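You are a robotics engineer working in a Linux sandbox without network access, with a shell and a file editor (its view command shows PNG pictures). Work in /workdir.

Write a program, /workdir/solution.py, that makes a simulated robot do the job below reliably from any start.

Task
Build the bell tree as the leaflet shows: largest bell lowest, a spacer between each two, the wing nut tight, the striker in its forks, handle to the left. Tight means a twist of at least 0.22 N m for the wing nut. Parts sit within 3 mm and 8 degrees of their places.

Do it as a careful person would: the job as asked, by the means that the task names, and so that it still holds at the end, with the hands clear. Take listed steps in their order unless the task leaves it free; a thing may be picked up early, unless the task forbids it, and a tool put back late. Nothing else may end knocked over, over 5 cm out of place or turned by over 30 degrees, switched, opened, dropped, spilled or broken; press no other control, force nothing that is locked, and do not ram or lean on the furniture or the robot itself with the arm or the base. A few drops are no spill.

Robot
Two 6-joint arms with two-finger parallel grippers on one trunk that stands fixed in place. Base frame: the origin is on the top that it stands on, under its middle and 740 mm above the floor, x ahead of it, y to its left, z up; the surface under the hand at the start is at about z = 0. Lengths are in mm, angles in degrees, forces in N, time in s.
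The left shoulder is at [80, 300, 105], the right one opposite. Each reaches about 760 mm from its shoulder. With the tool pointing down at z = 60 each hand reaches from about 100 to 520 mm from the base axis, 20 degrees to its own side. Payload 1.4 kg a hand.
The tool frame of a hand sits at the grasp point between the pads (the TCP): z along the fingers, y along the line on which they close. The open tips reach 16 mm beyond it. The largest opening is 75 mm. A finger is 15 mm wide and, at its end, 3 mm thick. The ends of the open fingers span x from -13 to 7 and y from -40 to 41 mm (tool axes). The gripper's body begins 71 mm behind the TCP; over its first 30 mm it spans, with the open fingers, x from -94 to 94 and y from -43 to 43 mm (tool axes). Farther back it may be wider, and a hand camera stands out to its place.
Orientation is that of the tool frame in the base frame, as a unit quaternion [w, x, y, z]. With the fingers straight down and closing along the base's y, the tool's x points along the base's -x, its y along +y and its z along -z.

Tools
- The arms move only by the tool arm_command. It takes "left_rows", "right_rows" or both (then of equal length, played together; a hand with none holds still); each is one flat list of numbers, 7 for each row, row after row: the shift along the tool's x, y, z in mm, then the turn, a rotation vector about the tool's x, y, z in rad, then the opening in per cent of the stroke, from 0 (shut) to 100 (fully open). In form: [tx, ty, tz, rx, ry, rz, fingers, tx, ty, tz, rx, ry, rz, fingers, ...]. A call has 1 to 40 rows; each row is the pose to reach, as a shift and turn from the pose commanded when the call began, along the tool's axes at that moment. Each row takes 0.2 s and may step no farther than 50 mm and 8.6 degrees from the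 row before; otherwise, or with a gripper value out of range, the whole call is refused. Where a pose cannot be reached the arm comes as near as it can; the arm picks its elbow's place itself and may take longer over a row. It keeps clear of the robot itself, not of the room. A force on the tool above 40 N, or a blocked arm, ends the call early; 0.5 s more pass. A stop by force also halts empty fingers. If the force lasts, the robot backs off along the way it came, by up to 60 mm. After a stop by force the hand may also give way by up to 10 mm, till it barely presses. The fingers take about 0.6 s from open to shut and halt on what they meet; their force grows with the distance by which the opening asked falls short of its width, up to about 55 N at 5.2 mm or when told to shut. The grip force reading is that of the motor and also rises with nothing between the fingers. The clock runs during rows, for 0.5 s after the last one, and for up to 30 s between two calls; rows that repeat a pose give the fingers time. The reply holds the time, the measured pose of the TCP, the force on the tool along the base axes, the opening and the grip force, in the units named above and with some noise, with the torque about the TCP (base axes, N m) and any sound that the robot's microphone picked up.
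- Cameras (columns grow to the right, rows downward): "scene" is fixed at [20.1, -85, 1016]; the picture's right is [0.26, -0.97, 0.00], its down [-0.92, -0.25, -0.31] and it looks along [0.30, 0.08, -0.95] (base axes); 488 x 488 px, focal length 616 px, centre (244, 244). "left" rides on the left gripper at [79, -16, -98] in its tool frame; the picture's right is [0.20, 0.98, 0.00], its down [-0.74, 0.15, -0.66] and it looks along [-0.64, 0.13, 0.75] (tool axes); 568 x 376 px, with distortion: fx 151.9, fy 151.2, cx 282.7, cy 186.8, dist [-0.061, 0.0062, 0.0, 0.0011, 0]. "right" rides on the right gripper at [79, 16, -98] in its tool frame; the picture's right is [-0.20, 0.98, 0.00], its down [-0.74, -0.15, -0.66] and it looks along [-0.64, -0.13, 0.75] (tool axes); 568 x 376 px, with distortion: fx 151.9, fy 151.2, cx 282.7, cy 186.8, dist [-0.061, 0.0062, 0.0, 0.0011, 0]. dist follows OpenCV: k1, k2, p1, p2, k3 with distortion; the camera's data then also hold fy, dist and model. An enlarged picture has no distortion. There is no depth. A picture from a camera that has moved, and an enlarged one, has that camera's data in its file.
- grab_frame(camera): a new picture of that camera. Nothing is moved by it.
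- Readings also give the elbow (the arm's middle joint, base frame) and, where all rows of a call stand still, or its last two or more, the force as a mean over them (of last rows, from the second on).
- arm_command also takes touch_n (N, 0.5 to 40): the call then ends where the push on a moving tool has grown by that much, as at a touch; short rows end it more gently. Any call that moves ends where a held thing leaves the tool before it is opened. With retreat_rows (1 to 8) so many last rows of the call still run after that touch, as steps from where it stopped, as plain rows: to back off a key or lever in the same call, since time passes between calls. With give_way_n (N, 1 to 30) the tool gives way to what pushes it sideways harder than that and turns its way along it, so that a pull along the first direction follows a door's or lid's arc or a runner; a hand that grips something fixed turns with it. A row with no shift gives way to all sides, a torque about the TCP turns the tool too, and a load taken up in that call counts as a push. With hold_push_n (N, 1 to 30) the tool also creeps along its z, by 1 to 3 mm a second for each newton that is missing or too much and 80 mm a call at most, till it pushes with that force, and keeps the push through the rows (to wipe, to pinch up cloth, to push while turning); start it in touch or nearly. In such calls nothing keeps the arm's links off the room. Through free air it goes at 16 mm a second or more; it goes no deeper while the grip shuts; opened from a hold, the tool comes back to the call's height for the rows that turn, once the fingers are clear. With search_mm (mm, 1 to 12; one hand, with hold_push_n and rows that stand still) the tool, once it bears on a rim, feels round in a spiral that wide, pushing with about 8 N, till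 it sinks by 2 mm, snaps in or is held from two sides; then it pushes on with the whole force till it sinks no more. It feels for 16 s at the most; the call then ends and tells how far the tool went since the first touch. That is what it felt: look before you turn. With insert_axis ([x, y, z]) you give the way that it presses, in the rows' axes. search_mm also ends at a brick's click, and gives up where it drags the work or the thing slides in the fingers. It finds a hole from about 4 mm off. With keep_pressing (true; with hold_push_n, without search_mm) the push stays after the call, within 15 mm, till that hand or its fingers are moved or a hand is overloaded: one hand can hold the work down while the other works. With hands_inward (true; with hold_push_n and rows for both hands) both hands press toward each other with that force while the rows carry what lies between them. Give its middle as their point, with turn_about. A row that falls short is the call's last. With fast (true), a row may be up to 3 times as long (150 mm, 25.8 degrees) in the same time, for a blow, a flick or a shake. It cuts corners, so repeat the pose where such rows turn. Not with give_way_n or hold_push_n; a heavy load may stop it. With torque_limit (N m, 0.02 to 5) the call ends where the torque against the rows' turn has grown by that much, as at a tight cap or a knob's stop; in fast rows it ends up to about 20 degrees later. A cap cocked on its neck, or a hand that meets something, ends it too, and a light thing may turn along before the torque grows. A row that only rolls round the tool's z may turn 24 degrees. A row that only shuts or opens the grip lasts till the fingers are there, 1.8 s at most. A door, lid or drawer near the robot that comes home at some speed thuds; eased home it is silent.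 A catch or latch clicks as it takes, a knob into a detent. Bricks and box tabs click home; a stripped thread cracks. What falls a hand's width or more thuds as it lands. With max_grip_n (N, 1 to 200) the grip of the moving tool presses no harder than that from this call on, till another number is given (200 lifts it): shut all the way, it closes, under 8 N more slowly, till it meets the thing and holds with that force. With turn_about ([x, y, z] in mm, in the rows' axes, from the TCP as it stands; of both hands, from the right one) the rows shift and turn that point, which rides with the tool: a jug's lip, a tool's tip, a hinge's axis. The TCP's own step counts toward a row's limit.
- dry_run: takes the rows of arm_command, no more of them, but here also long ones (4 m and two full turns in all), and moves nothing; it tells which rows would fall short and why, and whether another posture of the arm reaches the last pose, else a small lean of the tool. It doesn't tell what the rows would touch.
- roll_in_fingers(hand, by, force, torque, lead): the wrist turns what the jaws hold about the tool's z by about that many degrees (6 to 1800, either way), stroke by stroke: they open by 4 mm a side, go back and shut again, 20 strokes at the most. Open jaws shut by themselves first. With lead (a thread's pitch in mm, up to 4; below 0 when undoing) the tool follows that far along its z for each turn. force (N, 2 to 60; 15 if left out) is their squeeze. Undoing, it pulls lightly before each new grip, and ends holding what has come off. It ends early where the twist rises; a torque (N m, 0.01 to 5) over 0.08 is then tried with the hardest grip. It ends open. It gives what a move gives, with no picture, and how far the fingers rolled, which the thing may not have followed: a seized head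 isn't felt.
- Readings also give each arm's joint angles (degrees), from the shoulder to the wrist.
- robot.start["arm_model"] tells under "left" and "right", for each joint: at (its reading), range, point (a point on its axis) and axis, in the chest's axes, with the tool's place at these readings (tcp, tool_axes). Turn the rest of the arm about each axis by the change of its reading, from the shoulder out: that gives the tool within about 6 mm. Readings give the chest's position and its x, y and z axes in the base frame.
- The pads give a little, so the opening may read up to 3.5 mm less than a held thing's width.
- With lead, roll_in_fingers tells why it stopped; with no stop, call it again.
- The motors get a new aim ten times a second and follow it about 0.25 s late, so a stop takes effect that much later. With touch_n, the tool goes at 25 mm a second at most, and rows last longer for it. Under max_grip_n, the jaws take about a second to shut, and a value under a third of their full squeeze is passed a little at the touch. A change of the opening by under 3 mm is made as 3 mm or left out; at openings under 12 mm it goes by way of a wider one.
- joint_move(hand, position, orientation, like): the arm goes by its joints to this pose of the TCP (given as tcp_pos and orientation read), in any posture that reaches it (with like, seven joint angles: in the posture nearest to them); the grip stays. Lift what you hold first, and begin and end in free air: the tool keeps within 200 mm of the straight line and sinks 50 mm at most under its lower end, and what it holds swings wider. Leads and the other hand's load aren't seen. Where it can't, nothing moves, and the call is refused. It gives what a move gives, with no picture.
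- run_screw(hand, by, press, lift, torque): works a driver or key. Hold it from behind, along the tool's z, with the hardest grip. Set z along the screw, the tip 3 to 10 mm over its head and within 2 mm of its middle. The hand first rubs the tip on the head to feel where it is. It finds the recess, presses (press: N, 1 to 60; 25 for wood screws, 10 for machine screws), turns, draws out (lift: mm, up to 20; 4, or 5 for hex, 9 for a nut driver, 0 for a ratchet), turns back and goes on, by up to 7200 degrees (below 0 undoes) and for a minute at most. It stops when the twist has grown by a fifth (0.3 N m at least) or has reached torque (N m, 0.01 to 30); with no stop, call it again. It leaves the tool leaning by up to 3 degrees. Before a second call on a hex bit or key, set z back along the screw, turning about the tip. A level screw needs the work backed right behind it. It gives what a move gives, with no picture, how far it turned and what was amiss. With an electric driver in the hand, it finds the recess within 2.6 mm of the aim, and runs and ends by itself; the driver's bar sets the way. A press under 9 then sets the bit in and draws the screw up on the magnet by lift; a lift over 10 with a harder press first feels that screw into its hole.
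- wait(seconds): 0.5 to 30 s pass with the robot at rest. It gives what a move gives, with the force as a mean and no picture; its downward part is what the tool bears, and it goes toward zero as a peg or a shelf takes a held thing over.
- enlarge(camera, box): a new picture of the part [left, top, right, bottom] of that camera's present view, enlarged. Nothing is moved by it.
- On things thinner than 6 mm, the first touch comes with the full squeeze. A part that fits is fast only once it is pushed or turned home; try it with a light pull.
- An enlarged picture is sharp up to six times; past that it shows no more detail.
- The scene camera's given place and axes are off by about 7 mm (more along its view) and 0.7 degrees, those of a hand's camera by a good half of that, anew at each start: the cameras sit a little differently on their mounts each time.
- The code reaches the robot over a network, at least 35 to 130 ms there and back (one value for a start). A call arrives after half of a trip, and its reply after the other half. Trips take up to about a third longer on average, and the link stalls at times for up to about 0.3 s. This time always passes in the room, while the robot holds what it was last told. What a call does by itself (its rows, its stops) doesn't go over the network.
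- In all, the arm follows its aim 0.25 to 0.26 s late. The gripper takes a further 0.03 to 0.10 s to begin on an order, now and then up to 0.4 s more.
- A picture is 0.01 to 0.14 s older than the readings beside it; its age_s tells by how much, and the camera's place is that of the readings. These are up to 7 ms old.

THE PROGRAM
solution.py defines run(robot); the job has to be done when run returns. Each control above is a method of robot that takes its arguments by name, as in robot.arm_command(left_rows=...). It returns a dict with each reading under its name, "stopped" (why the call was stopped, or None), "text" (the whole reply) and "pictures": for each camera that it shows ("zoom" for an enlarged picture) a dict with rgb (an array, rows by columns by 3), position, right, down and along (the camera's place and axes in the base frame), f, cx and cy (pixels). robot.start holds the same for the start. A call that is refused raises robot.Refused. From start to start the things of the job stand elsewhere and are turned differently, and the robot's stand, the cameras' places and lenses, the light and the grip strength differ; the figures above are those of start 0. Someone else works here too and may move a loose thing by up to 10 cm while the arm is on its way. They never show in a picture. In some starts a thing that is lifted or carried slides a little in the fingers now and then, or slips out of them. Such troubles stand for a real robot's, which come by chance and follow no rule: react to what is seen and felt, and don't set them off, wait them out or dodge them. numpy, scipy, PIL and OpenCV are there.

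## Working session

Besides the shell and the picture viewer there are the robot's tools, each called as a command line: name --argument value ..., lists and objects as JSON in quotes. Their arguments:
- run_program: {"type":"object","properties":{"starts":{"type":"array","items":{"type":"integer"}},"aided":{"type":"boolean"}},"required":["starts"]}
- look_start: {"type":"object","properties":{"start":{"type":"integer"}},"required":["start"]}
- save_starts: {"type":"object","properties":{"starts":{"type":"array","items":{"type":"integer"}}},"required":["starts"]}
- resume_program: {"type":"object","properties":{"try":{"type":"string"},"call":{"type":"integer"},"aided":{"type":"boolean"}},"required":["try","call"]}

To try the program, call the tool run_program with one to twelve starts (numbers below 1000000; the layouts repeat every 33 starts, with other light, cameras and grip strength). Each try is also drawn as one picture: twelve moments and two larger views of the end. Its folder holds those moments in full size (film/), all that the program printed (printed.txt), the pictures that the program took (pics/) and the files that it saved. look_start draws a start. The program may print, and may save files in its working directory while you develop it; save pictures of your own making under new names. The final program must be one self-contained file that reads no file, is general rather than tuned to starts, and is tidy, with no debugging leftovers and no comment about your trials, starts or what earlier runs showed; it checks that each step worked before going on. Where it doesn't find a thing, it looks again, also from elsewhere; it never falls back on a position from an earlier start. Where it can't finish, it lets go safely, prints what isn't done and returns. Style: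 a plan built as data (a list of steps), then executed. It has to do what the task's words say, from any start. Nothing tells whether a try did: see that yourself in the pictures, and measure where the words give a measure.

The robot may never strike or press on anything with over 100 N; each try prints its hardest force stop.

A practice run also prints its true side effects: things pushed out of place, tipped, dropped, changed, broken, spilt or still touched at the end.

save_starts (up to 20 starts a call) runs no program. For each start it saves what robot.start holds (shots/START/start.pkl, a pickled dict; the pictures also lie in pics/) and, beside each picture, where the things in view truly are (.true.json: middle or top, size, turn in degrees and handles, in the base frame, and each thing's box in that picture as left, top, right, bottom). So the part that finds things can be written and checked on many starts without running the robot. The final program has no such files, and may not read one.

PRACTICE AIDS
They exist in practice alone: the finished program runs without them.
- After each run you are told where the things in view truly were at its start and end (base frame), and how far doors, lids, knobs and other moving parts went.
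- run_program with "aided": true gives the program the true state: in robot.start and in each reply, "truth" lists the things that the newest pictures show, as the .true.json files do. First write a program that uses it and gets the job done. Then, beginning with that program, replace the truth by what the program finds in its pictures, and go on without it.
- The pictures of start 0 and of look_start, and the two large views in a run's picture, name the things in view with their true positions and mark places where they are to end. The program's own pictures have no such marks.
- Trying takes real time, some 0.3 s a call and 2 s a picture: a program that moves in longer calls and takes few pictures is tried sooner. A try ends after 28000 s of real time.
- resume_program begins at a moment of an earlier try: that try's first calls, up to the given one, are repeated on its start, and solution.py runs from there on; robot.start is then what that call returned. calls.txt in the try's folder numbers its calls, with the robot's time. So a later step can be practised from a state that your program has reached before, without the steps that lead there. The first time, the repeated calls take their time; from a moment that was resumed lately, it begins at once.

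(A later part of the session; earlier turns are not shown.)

```bash
cd /workdir && wc -l src/*.py && cat src/e_arm.py
```

```text
   114 src/a_geom.py
    52 src/b_kin.py
   153 src/c_shapes.py
   226 src/d_vision.py
   260 src/e_arm.py
   145 src/f_plan.py
   114 src/g_things.py
   166 src/h_find.py
   439 src/i_bench.py
   259 src/j_ways.py
   454 src/k_job.py
    47 src/z_run.py
  2429 total
# ---------------------------------------------------------------- one arm: readings, moves and its camera

STROKE = 75.0
PLAY = np.array([0.4, 0.8, 0.9, 0.8, 0.6, 0.65])
ERROR_SIZES = np.array([2, 2, 2, 3, 3, 3, 20, 20, 20, 1, 1, 2, 1.5, 2.5])


class Trouble(Exception):
    """A step did not come off."""


def numbers(values):
    return [float(v) for v in np.ravel(values)]


def true_pose(hand, q, errors):
    """Where the fingers are at some readings, given the errors of the joints, the arm's foot and the gripper."""
    return Pose(errors[6:9], turn([*errors[9:11], 0])) @ tool_pose(hand, q + errors[:6]) @ Pose(errors[11:])


def pose_gap(a, b):
    """One length for how far two poses are apart, a degree counting as a millimetre."""
    return size(np.r_[a(TIP) - b(TIP), turn_of(a.R @ b.R.T)])


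class Friction:
    """How far each joint rests from its command: a sag, and a play against the way it last moved."""

    def __init__(self):
        self.state = np.c_[np.zeros(6), PLAY]
        self.spread = np.tile(np.diag([0.3, 0.15]) ** 2, (6, 1, 1))

    def lag(self, way):
        return self.state[:, 0] - way * self.state[:, 1]

    def doubt(self, sag):
        self.spread[:, 0, 0] += sag ** 2

    def learn(self, lag, way, moved):
        self.spread += np.diag([0.08, 0.02]) ** 2
        surprise = np.clip(lag - self.lag(way), -1.0, 1.0)
        for joint in np.flatnonzero(moved):
            h = np.array([1.0, -way[joint]])
            gain = self.spread[joint] @ h / (h @ self.spread[joint] @ h + 0.16 ** 2)
            self.state[joint] += gain * surprise[joint]
            self.spread[joint] -= np.outer(gain, h @ self.spread[joint])
        self.state[:, 1] = np.clip(self.state[:, 1], 0.3 * PLAY, 2 * PLAY)


class Arm:
    def __init__(self, robot, hand):
        self.robot, self.hand = robot, hand
        self.errors = np.zeros(len(ERROR_SIZES))
        self.friction = Friction()
        self.way = np.zeros(6)
        self.sent = None
        self.part = self.held = self.grasp = None
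        self.calibrated = False
        self.read(robot.start)
        self.asked_opening = STROKE
        self.lens = robot.start['pictures'][hand]
        self.mount = Pose([79.0, -16.0 * SIDE[hand], -97.7], self.reading.R.T @ camera_pose(self.lens).R)

    def read(self, reply):
        self.reply = reply
        w, x, y, z = reply[self.hand + '_orientation']
        self.reading = Pose(reply[self.hand + '_tcp_pos'], Rotation.from_quat([x, y, z, w]).as_matrix())
        coarse, fine = np.delete(reply[self.hand + '_joint angles'], 2), joints_for(self.hand, self.reading)
        self.q = fine if fine is not None and np.abs(fine - coarse).max() < 1.5 else coarse
        self.opening = reply[self.hand + '_opening']

    @property
    def pose(self):
        return self.place(self.q)

    def place(self, q):
        return true_pose(self.hand, q, self.errors)

    def solve(self, pose):
        """The readings at which the fingers have this pose, or None."""
        foot = Pose(self.errors[6:9], turn([*self.errors[9:11], 0]))
        q = joints_for(self.hand, foot.inverse() @ pose @ Pose(-self.errors[11:]))
        return None if q is None else q - self.errors[:6]

    def line(self, start, end, step=10.0):
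        """The joint path of a straight move, or None where it leaves the arm's reach."""
        count = int(np.ceil(max(size(end.p - start.p) / step, size(turn_of(end.R @ start.R.T)) / 6, 1)))
        path = [self.solve(start.towards(end, k / count)) for k in range(1, count + 1)]
        return path if min(map(joint_room, path)) > 0.5 else None

    def rows(self, commands):
        back = tool_pose(self.hand, self.sent).inverse()
        steps = [back @ tool_pose(self.hand, q) for q in commands]
        fingers = np.clip(self.asked_opening / STROKE * 100, 0, 100)
        return numbers([[*step.p, *np.radians(turn_of(step.R)), fingers] for step in steps])

    def refuses(self, pose, other_stays):
        """Whether the arm would stop short of a pose to keep clear of the robot's body, or of an other arm that stays."""
        if self.sent is None:
            self.take_over()
        q = self.solve(pose)
        text = self.robot.dry_run(**{self.hand + '_rows': self.rows([self.q if q is None else q])})['text']
        return other_stays if 'other arm' in text else 'no clear posture' in text or "robot's body" in text

    def take_over(self):
        """Command the place where the arm stands, so that the rows have a known start."""
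        self.sent, self.way = np.clip(self.q, JOINT_LOW, JOINT_HIGH), np.zeros(6)
        pose = tool_pose(self.hand, self.sent)
        x, y, z, w = Rotation.from_matrix(pose.R).as_quat()
        with contextlib.suppress(self.robot.Refused):
            self.read(self.robot.joint_move(hand=self.hand, position=numbers(pose.p), orientation=numbers([w, x, y, z]),
                                            like=numbers(np.insert(self.sent, 2, 0))))

    def divide(self, start, end, pace):
        """Even steps between two joint commands, each short enough for a row."""
        for count in itertools.count(int(np.abs(end - start).max() // 8) + 1):
            steps = np.linspace(start, end, count + 1)
            poses = [tool_pose(self.hand, q) for q in steps]
            if all(size(a.p - b.p) <= pace and size(turn_of(a.R @ b.R.T)) <= 7.5 for a, b in zip(poses, poses[1:])):
                return list(steps[1:])

    def send(self, commands, pace=45.0, hold=1, **options):
        """Play joint commands as rows of at most pace mm."""
        if self.sent is None:
            self.take_over()
        rows = [self.sent]
        for q in commands:
            rows += self.divide(rows[-1], np.clip(q, JOINT_LOW - 1.5, JOINT_HIGH + 1.5), pace)
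        rows = rows[1:] + rows[-1:] * hold
        while rows:
            turns = np.reshape(self.rows(rows[:40]), (-1, 7))[:, 3:6]
            count = 1
            while count < len(turns) and size(turns[count] - turns[count - 1]) < np.radians(8.5):
                count += 1
            self.read(self.robot.arm_command(**{self.hand + '_rows': self.rows(rows[:count])}, **options))
            self.sent, rows = rows[count - 1], rows[count:]
            if self.reply['stopped']:
                self.sent = None
                return False
        if 'out of reach' in self.reply['text'] and np.abs(self.q - self.sent).max() > 3:
            self.take_over()
        return True

    def follow(self, path, pace=45.0, hold=1, free=True, **options):
        """Go through joint readings; each command leads its joint by what the friction holds it back."""
        if self.sent is None:
            self.take_over()
        begin, turning, commands = self.q, self.q.copy(), [self.sent]
        for q in path:
            moves = (np.abs(q - turning) > 0.12) | ((q - turning) * self.way > 0)
            way = np.where(moves, np.sign(q - turning), self.way)
            lag = self.friction.lag(way)
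            if len(commands) == 1:
                commands.append(np.where(way != self.way, begin - self.friction.lag(0.8 * way), self.sent))
            turning, self.way = np.where(moves, q, turning), way
            commands.append(np.where(moves, q - lag, commands[-1]))
        done = self.send(commands[1:], pace, hold, **options)
        if done and free:
            self.friction.doubt(np.abs(self.q - begin).max() / 200)
            self.friction.learn(self.q - self.sent, self.way, (self.q - begin) * self.way > 0.4)
        return done

    def settle(self, goal, within=1.2, tries=6):
        """Nudge the joints till the fingers are at a pose; tells how far they are still off."""
        aim_q = self.solve(goal)
        for _ in range(tries if joint_room(aim_q) > -1 else 0):
            gap = pose_gap(self.pose, goal)
            if gap < within or self.sent is None:
                break
            miss = aim_q - self.q
            effect = np.array([pose_gap(self.place(self.q + step), self.pose) for step in np.diag(miss)])
            moves = effect > 0.3 * min(gap, 2 * within)
            way = np.where(moves, np.sign(miss), self.way)
            slack = self.friction.lag(way) - (self.q - self.sent)
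            change = np.where(way != self.way, 0.8 * miss - 0.8 * slack, miss + 0.04 * way)
            self.way, begin = way, self.q
            if self.send([self.sent + np.clip(change, -3, 3) * moves], hold=1):
                self.friction.learn(self.q - self.sent, way, (self.q - begin) * way > 0.2)
        return pose_gap(self.pose, goal)

    def go(self, goal, pace=30.0, within=None, **options):
        """Move the fingers along a straight line."""
        path = self.line(self.pose, goal, min(pace, 20.0))
        if path is None:
            raise Trouble(f'the {self.hand} arm cannot go straight on')
        done = self.follow(path, max(pace, 20.0), **options)
        if done and within:
            self.settle(goal, within)
        return done

    def grip(self, opening, **options):
        if self.sent is None:
            self.take_over()
        self.asked_opening = opening
        self.send([self.sent], hold=2, **options)
        return self.opening

    def relax(self):
        """Stop pressing on what the hand touches."""
        self.way = np.zeros(6)
        self.send([self.q - self.friction.lag(self.way)])

    def twist(self):
        """The torque with which something resists a clockwise turn of the hand, seen from above."""
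        return self.reply[self.hand + '_moment'][2]

    def holds(self):
        return self.grasp.width / 2 - 1 < self.opening < self.grasp.width + 4

    def load(self):
        return self.part.at(self.pose @ self.held)

    def rest(self, seconds=0.5):
        self.read(self.robot.wait(seconds=seconds))

    def camera(self):
        return self.pose @ self.mount

    def look(self, points, margin=1.15):
        """An enlarged picture that takes in some points."""
        local = self.camera().inverse()(np.atleast_2d(points))
        flat = np.clip(local[:, :2] / np.maximum(local[:, 2:], 10.0), -2.2, 2.2)
        r2 = np.minimum((flat ** 2).sum(1, keepdims=True), 5.0)
        k1, k2 = self.lens['dist'][:2]
        pixels = flat * (1 + k1 * r2 + k2 * r2 ** 2) * self.lens['f'] + [self.lens['cx'], self.lens['cy']]
        return self.picture(box_around(pixels, self.lens['rgb'].shape, margin))

    def picture(self, box=None):
        box = box or [0, 0, *self.lens['rgb'].shape[1::-1]]
        return View(self.robot.enlarge(camera=self.hand, box=box)['pictures']['zoom'], self.camera())

    def sight(self, opening):
        """A test for which points, given in the tool's frame, the camera shows past the gripper."""
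        view = View({'rgb': np.zeros((200, 300, 3)), 'f': 95, 'cx': 150, 'cy': 100}, self.mount)
        for body in gripper_bodies(opening):
            view.hide(body, 3)
        return lambda points: view.shown(view.project(points)) & (view.depth(points) > 40)

    def find_fingertips(self):
        """Set the camera's place on the hand right by where it sees the open fingertips."""
        pieces = finger_tips(self.opening)
        view = self.look(self.pose([(0, y, z) for y in (-50, 50) for z in (22, -8)]))
        view.pose = self.mount
        fits = []
        for nearer in (0, 8, -8):
            start = slide_outline(view, pieces, Pose(-nearer * self.mount.R[:, 2]), 40)
            fits.append(fit_outline([view], pieces, start, [9, 9, 9, 0.02, 0.02, 0.02], reaches=(12, 8, 5, 3, 2, 2)))
        best = max(fits, key=lambda fit: fit.count)
        if best.support > 0.8:
            self.mount = self.mount.shifted(-best.pose.p)
        return best.support > 0.8


def box_around(pixels, shape, margin):
    """A box with the picture's proportions, enlarged six times at most."""
    whole = np.array(shape[1::-1], float)
    low, high = np.clip(pixels.min(0), 0, whole), np.clip(pixels.max(0), 0, whole)
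    half = whole / 2 * np.clip(((high - low) / whole).max() * margin, 1 / 6, 1)
    middle = np.clip((low + high) / 2, half, whole - half)
    return [int(round(v)) for v in np.r_[middle - half, middle + half]]
```

```bash
cd /workdir && cat src/j_ways.py
```

```text
# ---------------------------------------------------------------- ways to take a part and to bring it somewhere

HOVER = 45.0
WIDE = 62.0
PLAIN, TIGHT_STYLES = (0, 0), [(0, 5), (14, 0), (23, 0), (14, 5), (32, 0)]  # a grasp's bank, and how far it stays short
NUT_START = 174.0
STRIKER_PLACE = np.array([-7.5, FORK_Y, FORK_FLOOR + 3])
PAD = np.array([(x, 0, z) for z in np.arange(-8, 16.1, 0.5) for x in np.linspace(5, -6.1 - 0.89 * (16 - z), 24)])


def pinch(point, depth, heading, lean):
    """The tool's pose with a point between the middles of the pads, and their lowest corner depth mm under it."""
    R = aim(heading, lean)
    pad = PAD @ R.T
    chord = pad[np.abs(pad[:, 2] - pad[:, 2].min() - depth) < 0.5]
    return Pose(point - (chord.min(0) + chord.max(0)) / 2, R)


def heading_of(tool):
    return bearing(tool.R[:, 1]) - 90


class Grasp:
    """A way for an arm to take a part: by a point of it where it has some width, at a turn from its own direction.

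    In a tight place the hand is banked to one side or stays a little short of the point, and comes along its fingers.
    Such a grasp, like that by the tips of the nut's wings, is only good enough to move the part to a better place.
    """

    def __init__(self, arm, point, depth, width, turned, lean, bank, short):
        self.arm, self.point, self.depth, self.width = arm, point, depth, width
        self.turned, self.lean, self.bank, self.short = turned, lean, bank, short
        self.opening = width + (12 if bank else 19)
        self.good = width < 40 and not bank and not short

    def pose(self, part, height=0.0):
        """The tool's pose at the part, or at a height on the way to it."""
        heading = self.turned + (part.pose.yaw if part.upright else bearing(part.pose.R[:, 2]))
        forward = rot_z(heading) @ X
        point = part.pose(self.point) + self.short * forward
        tool = pinch(point, self.depth, heading, self.lean).turned(turn(self.bank * forward), point)
        way_up = -tool.R[:, 2] if self.bank or self.short else Z
        return tool.shifted(0.4 * self.width * abs(sin(self.bank)) * Z + height * way_up)

    def held(self, part):
        return self.pose(part).inverse() @ part.pose


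def all_grasps(arm, part, bank, short):
    turns, leans = (0, 180), (-34, -24, -12, 0, 15, 25, 30, 35, 40, 45, 50, 55)
    if part.kind == 'striker':
        holds, leans = [(x * X, 5.5, 15 if x < -45 else 5) for x in (-76, -58, 0, 15, 62)], (-25, -10, 5, 20, 35)
    elif not part.upright:
        above = part.pose(16.5 * Z)[2] - part.world()[:, 2].min()
        holds, leans = [(16.5 * Z, above - 1, 42) if part.kind == 'nut' else (5 * Z, 5, 19)], (-40, -32, -15, 15, 34, 42)
    elif part.kind == 'nut':
        holds = [(5.5 * Z, 3.5, 2 * HUB_RADIUS)]
    else:
        holds, turns = [((part.neck + 4.5) * Z, 3, 2 * SPACER_RADIUS)], range(0, 360, 10)
    leans = [lean for lean in leans if not short or part.upright and lean < 0]
    return [Grasp(arm, *hold, *angles, short) for hold in holds for angles in itertools.product(turns, leans, {bank, -bank})]


def on_rod(stand, part, held, heading, height):
    """The tool's pose, at a heading, with the part that it holds round the rod and its seat at a height."""
    tool = Pose(ROD + Z * (height - part.seat)) @ held.inverse()
    return stand @ tool.turned(rot_z(heading - stand.yaw - heading_of(tool)), ROD)


def in_forks(stand, held, roll, above=0.0):
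    return stand @ Pose(STRIKER_PLACE + above * Z, rot_x(roll)) @ held.inverse()


def ease(space, poses, least=5.0):
    """How well an arm can take some poses, by the room and by the joints' freedom; None where it cannot."""
    room, spare = 14.0, 18.0
    for pose in poses:
        room = min(room, space.room_at(pose, 2.5 if space.arm.part else 5))
        if room < least:
            return None
        spare = min(spare, joint_room(space.arm.solve(pose)))
    return room + 0.5 * spare


def best_of(choices):
    """The best of some (merit, choice), leaving out those without a merit; (None, None) if none is left."""
    return max((pair for pair in choices if pair[0] is not None), key=lambda pair: pair[0], default=(None, None))


def longest_run(values, good):
    runs = [list(run) for passes, run in itertools.groupby(values, good) if passes]
    return max(runs, key=len, default=[])


class Planner:
    """Chooses grasps and places by the room that the arms have. Nothing moves here."""

    def __init__(self, bench):
        self.bench = bench
        self.failures = []

    def space(self, arm, opening, **options):
        """An arm's room. A hand that already holds a part may use up the allowance for its sitting askew."""
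        space = self.bench.space(arm, opening, other=parked(self.bench.other(arm)), **options)
        space.hand[:, 3] -= 3 * bool(arm.part)
        return space

    def headings(self, arm, step):
        outward = bearing(self.bench.stand.pose(ROD) - arm_base(arm.hand))
        return outward + step * np.arange(-(100 // step), 100 // step + 1)

    def grasps(self, part, style=PLAIN):
        """The grasps for which there is room and that have not failed twice, with their merits, the best first."""
        found, others, spaces = [], np.array(self.bench.solids(but=part)), {}
        for grasp in (grasp for arm in self.bench.workers() for grasp in all_grasps(arm, part, *style)):
            arm, pose, hover = grasp.arm, grasp.pose(part), grasp.pose(part, HOVER)
            if (arm, grasp.opening) not in spaces:
                spaces[arm, grasp.opening] = self.space(arm, grasp.opening, but=part)
            space = spaces[arm, grasp.opening]
            merit = ease(space, [pose, hover, grasp.pose(part, HOVER / 2)])
            failed = merit and sum(np.exp(-(pose_gap(pose, failure) / 30) ** 2) for failure in self.failures)
            if merit and failed < 1.5:
                sight = np.linspace(hover(arm.mount.p), part.pose(grasp.point), 9)
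                merit += min(gaps_to(others, sight).min(), 8) + min(space.berth(pose), space.berth(hover), 20) - 20
                merit -= max(size(pose.p - arm_base(arm.hand)) - 450, 0) / 50 + 8 * failed
                found.append((merit, grasp))
        return sorted(found, key=lambda pair: -pair[0])

    def accepted(self, grasp, part, margin=4.0):
        """Whether the arm will go to a grasp, with a margin; it is asked where the hand comes near the robot itself."""
        arm, berth = grasp.arm, self.space(grasp.arm, grasp.opening).berth
        for pose in (grasp.pose(part, height) for height in (-margin / 2, HOVER / 2, HOVER)):
            inward = unit(np.array([berth(pose.shifted(-axis)) - berth(pose.shifted(axis)) for axis in (X, Y, Z)]))
            if berth(pose) < 30 and arm.refuses(pose.shifted(margin * inward), is_parked(self.bench.other(arm))):
                return False
        return True

    def rod_way(self, arm, part, held, opening):
        """The merit and (heading, drop) of the best way to let a held part down the rod."""
        stand = self.bench.stand
        tight, roomy = self.space(arm, opening - 19, but=part), self.space(arm, opening, but=part, rod=False)

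        def poses(heading, drop):
            heights = stand.level() + drop, ROD_TOP + part.seat + 22, (stand.level() + ROD_TOP) / 2
            return [on_rod(stand.pose, part, held, heading, height) for height in heights]

        headings = self.headings(arm, 10)
        for drop in (3, 6, 10, 15, 20, 26, 32, 39, 46):
            merit, heading = best_of((ease(roomy, poses(heading, drop)), heading) for heading in headings
                                     if tight.room_at(poses(heading, drop)[0], 1) > 4.5)
            if merit is not None:
                return merit - 0.3 * drop, (heading, drop)
        return None, None

    def nut_way(self, arm, part, held, opening):
        """The merit and (first heading, last heading) of the best way to start a held nut on the thread."""
        space, stand = self.space(arm, opening, but=part, rod=False), self.bench.stand.pose
        arc = longest_run(self.headings(arm, 10), lambda heading: ease(
            space, [on_rod(stand, part, held, heading, height) for height in (NUT_START - 8, ROD_TOP + 22)]))
        return (min(len(arc), 11) * 2.0, (arc[-1], max(arc[0], arc[-1] - 120))) if len(arc) > 5 else (None, None)

    def fork_way(self, arm, part, held, opening):
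        """The merit and the roll of the best way to lay the held striker in its forks, if it can be with an edge up."""
        space, stand = self.space(arm, opening - 9, but=part), self.bench.stand.pose
        ways = [(ease(space, [in_forks(stand, held, roll, above) for above in (0, 20, HOVER)]), roll)
                for roll in range(-50, 51, 10)]
        return best_of((merit and merit - 15 * (abs(roll) != 30), roll) for merit, roll in ways)

    def way(self, arm, part, held, opening):
        return {'nut': self.nut_way, 'striker': self.fork_way}.get(part.kind, self.rod_way)(arm, part, held, opening)

    def direct(self, part, known):
        """The merit and the best grasp with which a part can go straight to its place; known keeps the ways."""
        choices = []
        for merit, grasp in self.grasps(part) if part.upright else []:
            key = grasp.arm, grasp.lean, grasp.point[0], grasp.turned * (part.kind == 'striker')
            if key not in known:
                known[key] = self.way(grasp.arm, part, grasp.held(part), grasp.opening)[0]
            choices += [(merit + known[key], grasp)] if known[key] else []
        choices.sort(key=lambda choice: -choice[0])
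        return next((choice for choice in choices if self.accepted(choice[1], part)), (None, None))

    def free_spots(self, part):
        """Free spots of the table, those first that are handy to the arm that is nearest to the stand."""
        bench = self.bench
        spots = block(np.arange(120, 620, 30), np.arange(-480, 481, 30), [10])
        room = gaps_to(np.array(bench.solids(but=part) + ROBOT_SOLIDS), spots).min(1) - max(part.width, 40) / 2
        foot = min((arm_base(arm.hand) for arm in bench.workers()), key=lambda foot: size(foot - bench.stand.pose(ROD)))
        merit = (np.minimum(room, 50) - np.abs(np.linalg.norm((spots - foot)[:, :2], axis=1) - 330) / 3
                 - np.linalg.norm(spots - part.pose.p, axis=1) / 10)
        usable = (room > 18) & (inside_by(bench.fence(), spots[:, :2]) > 135)
        return spots[usable][np.argsort(-merit[usable])]

    def table_ways(self, arm, part, held, opening):
        """The tool's poses at which a held part can be set down upright, with the part as it will then rest."""
        space = self.space(arm, opening, but=part, load=carried(held, part.balls()))
        leans = sorted(range(-42, 56, 2), key=lambda lean: Pose(R=aim(0, lean) @ held.R).tilt)
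        leans = [lean for lean in leans if Pose(R=aim(0, lean) @ held.R).tilt < (1.5 if part.upright else 36)] or leans[:1]
        for spot in self.free_spots(part)[:60:2]:
            for aside in (0, 45, -45, 90, -90):
                for lean in leans[::3]:
                    R = aim(bearing(spot - arm_base(arm.hand)) + aside, lean) @ held.R
                    tool = part.resting(spot, R).pose @ held.inverse()
                    tool = tool.shifted(max(1.5 - tool(PAD)[:, 2].min(), 0) * Z)
                    if ease(space, [tool, tool.shifted(HOVER * Z)], 8) and space.berth(tool) > 20:
                        yield tool, part.resting(spot, swing(R[:, 2], Z) @ R)
                        break

    def table_way(self, arm, part, held, opening, known):
        """Where to set a held part down so that it can then go straight to its place: (tool's pose, part) or None."""
        for tool, lying in itertools.islice(self.table_ways(arm, part, held, opening), 25):
            with self.bench.supposing(part, lying.pose):
                if self.direct(part, known)[1]:
                    return tool, lying
        return None

    def detour(self, part, known, style):
        """A grasp with which a part can be set down where it can be taken better, or None."""
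        tried = set()
        for _, grasp in self.grasps(part, style):
            key = grasp.arm, grasp.lean, grasp.bank, grasp.point[0], grasp.turned * (part.kind == 'striker' or not part.upright)
            if key not in tried and len(tried) < 12 and self.accepted(grasp, part):
                tried.add(key)
                if self.table_way(grasp.arm, part, grasp.held(part), grasp.opening, known):
                    return grasp
        return None

    def sweep_way(self, part):
        """An arm, its pose with its lower finger beside a far part's neck, and a shift that sweeps the part nearer.

        The hand lies nearly level and is rolled, which lifts its camera off the table.
        """
        if part.kind not in ('bell', 'spacer') or min(size(part.pose.p - arm_base(hand)) for hand in SIDE) < 500:
            return None
        ways, neck, others = [], part.pose(part.neck * Z), np.array(self.bench.solids(but=part))
        for arm in self.bench.workers():
            space, outward = self.space(arm, WIDE, but=part), bearing(neck - arm_base(arm.hand))
            for aside, lean, roll in itertools.product((-28, -20, -12, -5, 5, 12, 20, 28), range(60, 81, 5), (35, 50, 65)):
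                R = aim(outward + aside, lean) @ rot_z(roll * np.sign(aside))
                lower, along = -np.sign(R[2, 1]), rot_z(outward + aside) @ X
                push = rot_z(90 * np.sign(aside)) @ along
                tool = Pose(neck + 9 * along - (BOSS_RADIUS + 6) * push + Z - R @ [5, lower * WIDE / 2, 16], R)
                shift = 65 * rot_z(25 * np.sign(aside)) @ push
                path = part.pose(10 * Z) + np.linspace(0, 1, 5)[:, None] * shift
                if gaps_to(others, path).min() > max(part.width, 20) / 2 + 4:
                    merit = ease(space, [tool, tool.shifted(25 * Z), tool.shifted(shift)], 8)
                    ways.append((merit and merit + abs(aside) / 4 - lean / 5, (arm, tool, shift)))
        return best_of(ways)[1]

    def turning_way(self, part):
        """The arm, its lean and its range of headings that give the longest strokes at the nut."""
        ways, nut = [], self.bench.stand.pose(ROD + Z * (THREAD_FOOT + 8))
        for arm, lean in itertools.product(self.bench.workers(), (25, 30, 35, 40, 45, 50)):
            space = self.space(arm, WIDE, but=part, rod=False)
            arc = longest_run(self.headings(arm, 4), lambda heading: ease(
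                space, [pinch(nut + Z * rise, 5, heading, lean) for rise in (0, 8)], 8))
            if arc:
                ways.append((min(arc[-1] - arc[0], 116) - abs(lean - 30) / 4, (arm, lean, arc[0], arc[-1])))
        return best_of(ways)[1]
```

```bash
cd /workdir && sed -n 1,330p src/k_job.py
```

```text
# ---------------------------------------------------------------- handling the parts

FEELS = [(0, 0), (-1.2, 0), (1.5, 0), (-0.5, 1.6), (-0.5, -1.6), (-3, 0), (3, 0), (0, 0), (-2, 1), (2, -1), (-2, -1), (2, 1),
         (-4.5, 0), (4.5, 0)]
ROD_END = block((-15, 15), (-15, 15), (-45, 25)) + ROD_TIP
FORKS = block((-95, 80), (FORK_Y - 12, FORK_Y + 12), (PLATE[2], FORK_TOP))
GENTLE, FIRM = 12, 200  # N
TIGHT = 0.3  # N m beyond the twist of the running nut
NUT_HOLDS = {22.5: 15.0, 90.0: 41.0, 157.5: 15.0}  # the widths across flats of the hub and across the wings
NUT_SLACK, STRIKER_SLACK = (0.5, 0.5, 3, 2, 2, 15), (5, 1, 0.7, 15, 0.5, 1)
STRIKER_PLACES = [Pose(STRIKER_PLACE + along * X, rot_x(roll)) for along in (0, 4, -4, 8, -8) for roll in (30, 0)]


def nut_places(height):
    return [Pose(ROD + Z * height, rot_z(yaw)) for yaw in range(0, 180, 20)]


def seat_at(stand, arm):
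    """Where the seat of the part that an arm holds is, in the stand's axes from the foot of the rod."""
    return stand.inverse()(arm.load().pose(arm.part.seat * Z)) - ROD


def next_hold(yaw, high):
    """The highest heading at which the hand can take the nut, and its turn from the wings' direction."""
    return max((high + 4 - (high + 4 - yaw - turned) % 180, turned) for turned in NUT_HOLDS)


class Job:
    def __init__(self, robot):
        self.bench = Bench(robot)
        self.planner = Planner(self.bench)
        self.last_seen = None
        self.unchecked = self.doubtful = None
        self.nut = self.striker = self.laid_by = None
        self.running_twists = [0.1]

    def holder(self):
        return next((arm for arm in self.bench.arms if arm.part), None)

    def loose(self, kind, width):
        return [part for part in self.bench.parts if (part.kind, part.width) == (kind, width)]

    def move(self, arm, goal, **options):
        if not arm.go(goal, **options):
            raise Trouble(f'the {arm.hand} hand was stopped')
        if arm.part and not arm.holds():
            raise Trouble(f'the {arm.part} slipped')

    def release(self, arm, opening):
        part = arm.load()
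        arm.part = None
        arm.grip(opening)
        arm.friction.doubt(0.5)
        return part

    def fetch(self, kind, width):
        """Get a part into a hand so that it can go to its place; gives the arm and the way."""
        for _ in range(12):
            arm = self.holder()
            if arm is None:
                self.pick(kind, width)
                continue
            way = self.planner.way(arm, arm.part, arm.held, arm.grasp.opening)[1] if arm.grasp.good else None
            if way is not None:
                return arm, way
            self.put_down(arm)
        raise Trouble(f'no hand gets a good hold of the {kind}')

    def pick(self, kind, width):
        """Take a part of some kind, or do what has to be done before that."""
        def all_found():
            return (kind, width) not in self.bench.missing()

        if not all_found():
            self.bench.survey(self.last_seen, all_found)
        self.unchecked, self.doubtful = None if all_found() else self.doubtful, None
        parts, known = self.loose(kind, width), {}
        if self.unchecked or not parts:
            raise Trouble(f'the {kind} is not found')
        ways = [(part, *self.planner.direct(part, known)) for part in parts]
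        choice = best_of((merit, (part, grasp)) for part, merit, grasp in ways)[1]
        if choice:
            return self.take(*choice)
        for style in (PLAIN, *TIGHT_STYLES):
            for part in parts:
                grasp = self.planner.detour(part, known, style)
                if grasp:
                    return self.take(part, grasp)
            for part in parts if style == PLAIN else []:
                way = self.planner.sweep_way(part)
                if way:
                    return self.sweep(part, *way)
        self.planner.failures.clear()
        self.clear_hands()
        raise Trouble(f'no hand can get at the {parts[0]}')

    def confirm(self, arm, part):
        """Look at a loose part from near by; tells whether it is about where it was thought to be."""
        seen = self.bench.inspect(arm, [part], 16)
        if seen is None:
            self.bench.parts.remove(part)
            self.last_seen = part.pose.p
            return False
        before, part.pose = part.pose, seen.pose
        return size(seen.pose(part.middle) - before(part.middle)) < 14 and size(turn_of(seen.pose.R @ before.R.T)) < 12

    def take(self, part, grasp):
        bench, arm = self.bench, grasp.arm
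        bench.park(bench.other(arm))
        self.planner.failures.append(grasp.pose(part))
        if not self.planner.accepted(grasp, part):
            return
        arm.asked_opening = grasp.opening
        bench.travel(arm, grasp.pose(part, HOVER), within=3)
        if not self.confirm(arm, part) or not self.planner.accepted(grasp, part, 0):
            return
        for height in (HOVER / 2, 6):
            self.move(arm, grasp.pose(part, height), within=2.5)
            fit = refit_closely(bench.look(arm, part.world(), 1.4), part, resting_slack(part), grasp.point)
            if fit.support < 0.5:
                raise Trouble(f'the {part} is no longer where it was')
            part.pose = fit.pose
        self.move(arm, grasp.pose(part), within=1.0, free=False)
        arm.grasp, before = grasp, arm.pose
        if pose_gap(before, grasp.pose(part)) > 5:
            raise Trouble(f'the {arm.hand} hand does not get to the {part}')
        if pose_gap(before, grasp.pose(part)) > 2:
            arm.relax()
        arm.grip(0, max_grip_n=FIRM if grasp.good else GENTLE)
        if not arm.holds():
            raise Trouble(f'the fingers missed the {part}')
        held = before.inverse() @ part.pose
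        arm.part, arm.held = part, held.shifted(-held(grasp.point)[1] * Y)
        bench.parts.remove(part)
        arm.friction.doubt(0.5)
        self.move(arm, grasp.pose(part, HOVER))
        bench.sight_held(arm)
        self.planner.failures.pop()

    def bear_down(self, arm, pose):
        """Lower the hand to a pose, and a little below, till it bears on something."""
        for depth in (6, 12, 18, 24):
            self.move(arm, pose.shifted(-depth * Z), pace=8, free=False)
            if arm.pose(TIP)[2] - pose(TIP)[2] + depth > 4:
                break

    def put_down(self, arm):
        bench, part = self.bench, arm.part
        way = self.planner.table_way(arm, part, arm.held, arm.grasp.opening, {})
        way = way or next(self.planner.table_ways(arm, part, arm.held, arm.grasp.opening), None)
        if way is None:
            raise Trouble(f'there is no place to set the {part} down')
        tool, lying = way
        bench.travel(arm, tool.shifted(HOVER * Z))
        self.move(arm, tool.shifted(12 * Z), within=2)
        self.bear_down(arm, tool)
        arm.relax()
        part = self.release(arm, arm.grasp.opening)
        part.pose = part.resting(part.pose(part.middle), lying.pose.R).pose
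        bench.parts.append(part)
        self.move(arm, tool.shifted(HOVER * Z))
        self.confirm(arm, part)

    def sweep(self, part, arm, tool, shift):
        """Draw a round part that lies too far off for a grasp nearer, with the inside of a finger."""
        bench, before = self.bench, part.pose.p
        bench.park(bench.other(arm))
        arm.asked_opening = WIDE
        bench.travel(arm, tool.shifted(25 * Z), within=3)
        if self.confirm(arm, part) and joint_room(arm.solve(tool.shifted(part.pose.p - before))) > 1.5:
            tool = tool.shifted(part.pose.p - before)
            self.move(arm, tool.shifted(2 * Z), within=2, free=False)
            self.move(arm, tool.shifted(shift - 3 * Z), pace=6, free=False)
            part.pose = part.pose.shifted(0.85 * shift)
            self.move(arm, tool.shifted(0.85 * shift + 25 * Z))
            self.confirm(arm, part)

    def find_again(self, arm):
        """Look for the stand from farther off."""
        used = []
        for _ in range(4):
            self.bench.view_from(arm, self.bench.stand.pose(STAND_MARKS), used)
            if self.bench.sight_stand(arm):
                return
        raise Trouble('the stand is not found')

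    def approach(self, arm, hover, points):
        """Bring the hand to a pose that depends on the stand's, and give the stand's pose as seen from there."""
        bench = self.bench
        bench.park(bench.other(arm))
        bench.travel(arm, hover(bench.stand.pose), within=3)
        if arm.part:
            bench.sight_held(arm)
        seen = bench.sight_near(arm, points)
        if seen is None:
            self.find_again(arm)
            raise Trouble('the stand was not where it had been')
        return seen

    def feel_tip(self, arm, stand, heading, aside):
        """Line the held part up by sight with a point beside the rod's axis, and press it lightly down.

        Gives the stand's pose as last seen, and the height that the part has come to.
        """
        aside = rot_z(heading) @ [*aside, 0]
        for _ in range(4):
            self.move(arm, on_rod(stand.shifted(aside), arm.part, arm.held, heading, ROD_TOP + 4), within=0.8)
            stand = self.bench.sight_near(arm, ROD_END) or stand
            if size(seat_at(stand.shifted(aside), arm)[:2]) < 0.9 + size(aside) / 4:
                break
        self.move(arm, on_rod(stand.shifted(aside), arm.part, arm.held, heading, ROD_TOP - 10), pace=4, free=False)
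        return stand, seat_at(stand, arm)[2]

    def enter(self, arm, heading):
        """Set the held part on the rod's tip; gives the stand's pose as seen from there."""
        part, sunk = arm.part, ROD_TOP - 5.5
        stand = self.approach(arm, lambda stand: on_rod(stand, part, arm.held, heading, ROD_TOP + part.seat + 22), ROD_END)
        if part.kind == 'nut':
            stand, tip = self.feel_tip(arm, stand, heading, (0, 5))
            sunk = tip - 2.2
        for aside in FEELS:
            stand, height = self.feel_tip(arm, stand, heading, aside)
            if height < sunk:
                return stand
        arm.grasp.good = False
        raise Trouble(f'the {part} does not go on the rod')

    def wobble(self, arm, stand, heading):
        """Rock the held part once round the rod under a light push, so that an edge that has caught comes free."""
        height, forward = seat_at(stand, arm)[2] - 6, rot_z(heading) @ X
        centred, poses = on_rod(stand, arm.part, arm.held, heading, height), []
        for angle in range(0, 400, 30):
            out = 3 * rot_z(heading + angle) @ X
            poses.append(centred.turned(turn(np.cross(Z, out + forward)), stand(ROD + Z * height)).shifted(out - forward))
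        arm.follow([q for q in map(arm.solve, poses) if joint_room(q) > 0], free=False)

    def lead_down(self, arm, stand, heading, end):
        """Lead the held part down the rod by stretches, to a height."""
        catches = 0
        while catches < 4:
            height = max(seat_at(stand, arm)[2] - 24, end)
            self.move(arm, on_rod(stand, arm.part, arm.held, heading, height), pace=12, free=False)
            if seat_at(stand, arm)[2] > height + 7:
                catches += 1
                self.wobble(arm, stand, heading)
            elif height == end:
                return
        if seat_at(stand, arm)[2] > min(end + 20, THREAD_FOOT - 6):
            raise Trouble(f'the {arm.part} sticks on the rod')
        arm.relax()

    def back_off(self, arm):
        self.move(arm, arm.pose @ Pose(-HOVER * Z))

    def stack(self, kind, width):
        stand = self.bench.stand
        if self.unchecked is None:
            arm, (heading, drop) = self.fetch(kind, width)
            self.lead_down(arm, self.enter(arm, heading), heading, stand.level() + drop)
            self.unchecked = arm, self.release(arm, arm.grasp.opening - 3)
            self.back_off(arm)
        place = stand.place_for(self.unchecked[1])
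        stand.stack.append(self.unchecked[1])
        try:
            self.check([place], (0.5, 0.5, 2, 1, 1, 0.01))
        except Exception:
            stand.stack.pop()
            raise

    def sight_at_stand(self, arm, part, places, slack, across=None):
        """Set a part's pose by a look, if it is at one of some places in the stand's frame; tells whether it is.

        A long part is looked at across its direction.
        """
        bench, used = self.bench, []
        for attempt in range(3):
            if attempt or across is not None:
                bench.view_from(arm, bench.stand.pose(places[0](part.points[::7])), used, across)
            pose = bench.sight_fitted(arm, part, places, slack)
            if pose:
                part.pose = pose
                return True
        return False

    def check(self, places, slack, across=None):
        """Make sure that the part that was last let go at the stand is in place.

        If it is not seen there, it is sought on the table, and if it is not there either, at the stand once more.
        """
        arm, part = self.unchecked
        if not self.sight_at_stand(arm, part, places, slack, across):
            self.unchecked, self.doubtful, self.last_seen = None, self.unchecked, self.bench.stand.pose.p
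            raise Trouble(f'the {part} is not in its place')
        self.unchecked = None
        self.bench.fitted.append(part)
        return part

    def start_nut(self):
        if self.unchecked is None:
            arm, (first, last) = self.fetch('nut', 0)
            stand = self.enter(arm, first)
            poses = [on_rod(stand, arm.part, arm.held, heading, NUT_START - 4) for heading in np.arange(first, last - 1, -5)]
            arm.follow([arm.solve(pose) for pose in poses], free=False)
            arm.relax()
            self.unchecked = arm, self.release(arm, WIDE)
            self.back_off(arm)
        self.nut = self.check(nut_places(NUT_START), NUT_SLACK)

    def swing(self, arm, centre, lean, end, step, **options):
        """Turn the hand about the rod till it has some heading."""
        start = end + wrap(heading_of(arm.pose) - end)
        headings = np.linspace(start, end, int(abs(end - start) // step) + 2)[1:]
        path = [arm.solve(pinch(centre, 5, heading, lean)) for heading in headings]
        if min(map(joint_room, path)) < 0:
            raise Trouble('the hand cannot turn that far')
        return arm.follow(path, **options)

    def follow_nut(self, arm, trust=0):
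        """Set the nut's pose right by a look. The turn that it should have is kept if the look is within trust of it."""
        bench, nut = self.bench, self.nut
        expected = bench.stand.pose.inverse() @ nut.pose
        near = [Pose(ROD + Z * expected.p[2], rot_z(expected.yaw + turned)) for turned in (0, 10, -10)]
        for places in (near, nut_places(expected.p[2]), nut_places(NUT_START) + nut_places(THREAD_FOOT + 1)):
            pose = bench.sight_fitted(arm, nut, places, NUT_SLACK, 0.6)
            if pose:
                yaw = nut.pose.yaw if abs(wrap(pose.yaw - nut.pose.yaw, 180)) < trust else pose.yaw
                nut.pose = Pose(pose.p, rot_z(yaw))
                return
        raise Trouble('the nut is not seen on the rod')
```

```bash
cd /workdir && sed -n 330,460p src/k_job.py; cat src/z_run.py
```

```text
    def tighten_nut(self):
        bench, nut, way = self.bench, self.nut, self.planner.turning_way(self.nut)
        if way is None:
            raise Trouble('no hand has room to turn the nut')
        arm, lean, low, high = way
        arm.asked_opening = WIDE
        self.approach(arm, lambda stand: pinch(stand(ROD_TIP), 5, high - 10, lean) @ Pose(-HOVER * Z), ROD_END)
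        self.follow_nut(arm)
        self.move(arm, pinch(nut.pose(8 * Z), 5, high - 10, lean))
        for stroke in range(60):
            self.swing(arm, nut.pose(8 * Z), lean, next_hold(nut.pose.yaw, high)[0], 7)
            self.follow_nut(arm, 18 * bool(stroke))
            (start, turned), centre = next_hold(nut.pose.yaw, high), nut.pose(8 * Z)
            self.swing(arm, centre, lean, start, 7)
            arm.settle(pinch(centre, 5, start, lean), 1.8, 2)
            if abs(arm.grip(0, max_grip_n=FIRM) - NUT_HOLDS[turned]) > 2.5:
                raise Trouble('the fingers missed the nut')
            tight = self.turn_nut(arm, centre, lean, low) and abs(arm.opening - NUT_HOLDS[turned]) < 2.5
            heading = heading_of(arm.pose)
            nut.pose = Pose(nut.pose.p + Z * PITCH * wrap(heading - start) / 360, rot_z(heading - turned))
            arm.relax()
            arm.grip(WIDE)
            if tight:
                self.back_off(arm)
                return
        raise Trouble('the nut does not come tight')

    def turn_nut(self, arm, centre, lean, low):
        """Turn the gripped nut on, down to some heading at most; tells whether it has come tight.

        It is turned in one go till the twist rises, and from there by small steps for as long as the twist lasts.
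        """
        for _ in range(4):
            if self.swing(arm, centre, lean, low, 3, free=False, torque_limit=0.2):
                self.running_twists.append(arm.twist())
                break
            twists = [0.0]
            for heading in np.arange(low + wrap(heading_of(arm.pose) - low) - 3, low - 2, -3):
                arm.follow([arm.solve(pinch(centre, 5, heading, lean))], hold=2, free=False)
                twists.append(arm.twist() - np.median(self.running_twists))
                if min(twists[-2:]) > TIGHT - 0.04 and twists[-1] > TIGHT or twists[-1] > 1.5 * TIGHT:
                    return True
                if len(twists) > 4 and np.mean(twists[-4:]) < 0.06:
                    break
            else:
                break
        return False

    def reach_forks(self, arm, roll, along=0.0):
        """Bring the hand to where it holds the striker in its forks, or a little along them; gives the stand's pose."""
        def at(stand, above):
            return in_forks(stand @ Pose(along * X), arm.held, roll, above)

        stand = self.approach(arm, lambda stand: at(stand, HOVER), FORKS)
        self.move(arm, at(stand, 16), within=1.5)
        if arm.part:
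            self.bench.sight_held(arm)
        stand = self.bench.sight_near(arm, FORKS) or stand
        self.move(arm, at(stand, 8), within=1.0)
        self.move(arm, at(stand, 1), free=False)
        if arm.settle(at(stand, 1), 1.2, 2) > 1.5:
            arm.relax()
        return stand

    def lay_striker(self):
        if self.unchecked is None:
            arm, roll = self.laid_by = self.fetch('striker', 0)
            stand = self.reach_forks(arm, roll)
            self.unchecked = arm, self.release(arm, arm.grasp.opening - 9)
            self.move(arm, arm.pose.shifted(stand.R @ rot_x(roll) @ Z * HOVER), pace=10)
        self.striker = self.check(STRIKER_PLACES, STRIKER_SLACK, self.bench.stand.pose.R[:, 0])

    def striker_miss(self, arm):
        """How far along its forks the striker is from its place."""
        stand = self.bench.stand
        if not self.sight_at_stand(arm, self.striker, STRIKER_PLACES, STRIKER_SLACK, stand.pose.R[:, 0]):
            raise Trouble('the striker is not seen in its forks')
        return stand.seen.inverse()(self.striker.pose.p)[0] - STRIKER_PLACE[0]

    def centre_striker(self):
        """Slide the striker along its forks till it lies as the leaflet shows."""
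        arm, roll = self.laid_by
        for tolerance in (1.5, 1.7, 2.0, 2.3):
            miss = np.clip((self.striker_miss(arm) + self.striker_miss(arm)) / 2, -7, 7)
            if abs(miss) < tolerance:
                return
            arm.asked_opening = arm.grasp.opening - 9
            stand = self.reach_forks(arm, roll, miss / 2)
            arm.grip(0, max_grip_n=FIRM)
            if arm.holds():
                self.move(arm, arm.pose.shifted(Z / 2 - miss * stand.R[:, 0]), within=0.6, free=False)
            arm.grip(arm.grasp.opening - 9)
            self.move(arm, arm.pose.shifted(stand.R @ rot_x(roll) @ Z * HOVER), pace=10)
        raise Trouble('the striker lies too far to one side')

    def clear_hands(self):
        for arm in self.bench.arms:
            self.bench.park(arm)

    def let_go(self):
        """Set down what a hand still holds."""
        if self.holder():
            self.put_down(self.holder())

    def recover(self):
        """After a step has failed: note a lost part, and lead the hands into the clear."""
        for arm in self.bench.arms:
            arm.rest()
            if self.bench.stand is None:
                continue
            at_rod = size((arm.pose(TIP) - self.bench.stand.pose(ROD))[:2]) < 30
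            if arm.part and not arm.holds():
                part = self.release(arm, arm.grasp.opening)
                self.last_seen = part.pose.p * [1, 1, 0]
                self.unchecked = (arm, part) if size((part.pose.p - self.bench.stand.pose.p)[:2]) < 90 else None
            if arm.part:
                rise = (ROD_TOP + 22 if at_rod else HOVER) - arm.load().world()[:, 2].min()
                arm.go(arm.pose.shifted(max(rise, 0) * Z), pace=15, free=False)
                continue
            arm.grip(max(arm.asked_opening, min(arm.opening + 15, STROKE)))
            if at_rod and arm.pose.p[2] < ROD_TOP + 45:
                arm.go(arm.pose @ Pose(-HOVER * Z))
            elif arm.pose.p[2] < 60:
                arm.go(arm.pose.shifted(HOVER * Z))
# ---------------------------------------------------------------- the plan

Step = collections.namedtuple('Step', 'words action arguments', defaults=[()])
ATTEMPTS = 6


def make_plan(job):
    bench = job.bench
    plan = [Step('raise the hands', bench.raise_hands),
            Step('find the stand', bench.find_stand),
            Step('learn where the hands truly are', bench.calibrate_arms),
            Step('find the parts', bench.find_parts)]
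    for width in BELL_WIDTHS:
        plan.append(Step(f'put the {width} mm bell on the rod', job.stack, ('bell', width)))
        if width != BELL_WIDTHS[-1]:
            plan.append(Step(f'put a spacer on the {width} mm bell', job.stack, ('spacer', 0)))
    return plan + [Step('start the wing nut on the thread', job.start_nut),
                   Step('turn the wing nut tight', job.tighten_nut),
                   Step('lay the striker in its forks', job.lay_striker),
                   Step('slide the striker to the middle', job.centre_striker),
                   Step('take the hands away', job.clear_hands)]


def carry_out(job, step, troubles):
    """Try a step till it has worked; gives None, or what stood in its way the last time."""
    for _ in range(ATTEMPTS):
        try:
            step.action(*step.arguments)
            return None
        except troubles as trouble:
            reason = str(trouble)
        with contextlib.suppress(*troubles):
            job.recover()
    return reason


def run(robot):
    job, troubles = Job(robot), (Trouble, robot.Refused)
    plan = make_plan(job)
    for number, step in enumerate(plan):
        reason = carry_out(job, step, troubles)
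        if reason:
            for action in (job.let_go, job.clear_hands):
                carry_out(job, Step('', action), troubles)
            print(f'Stopped: {reason}. Not done: ' + '; '.join(left.words for left in plan[number:]) + '.')
            return
    print('The bell tree is built.')
```

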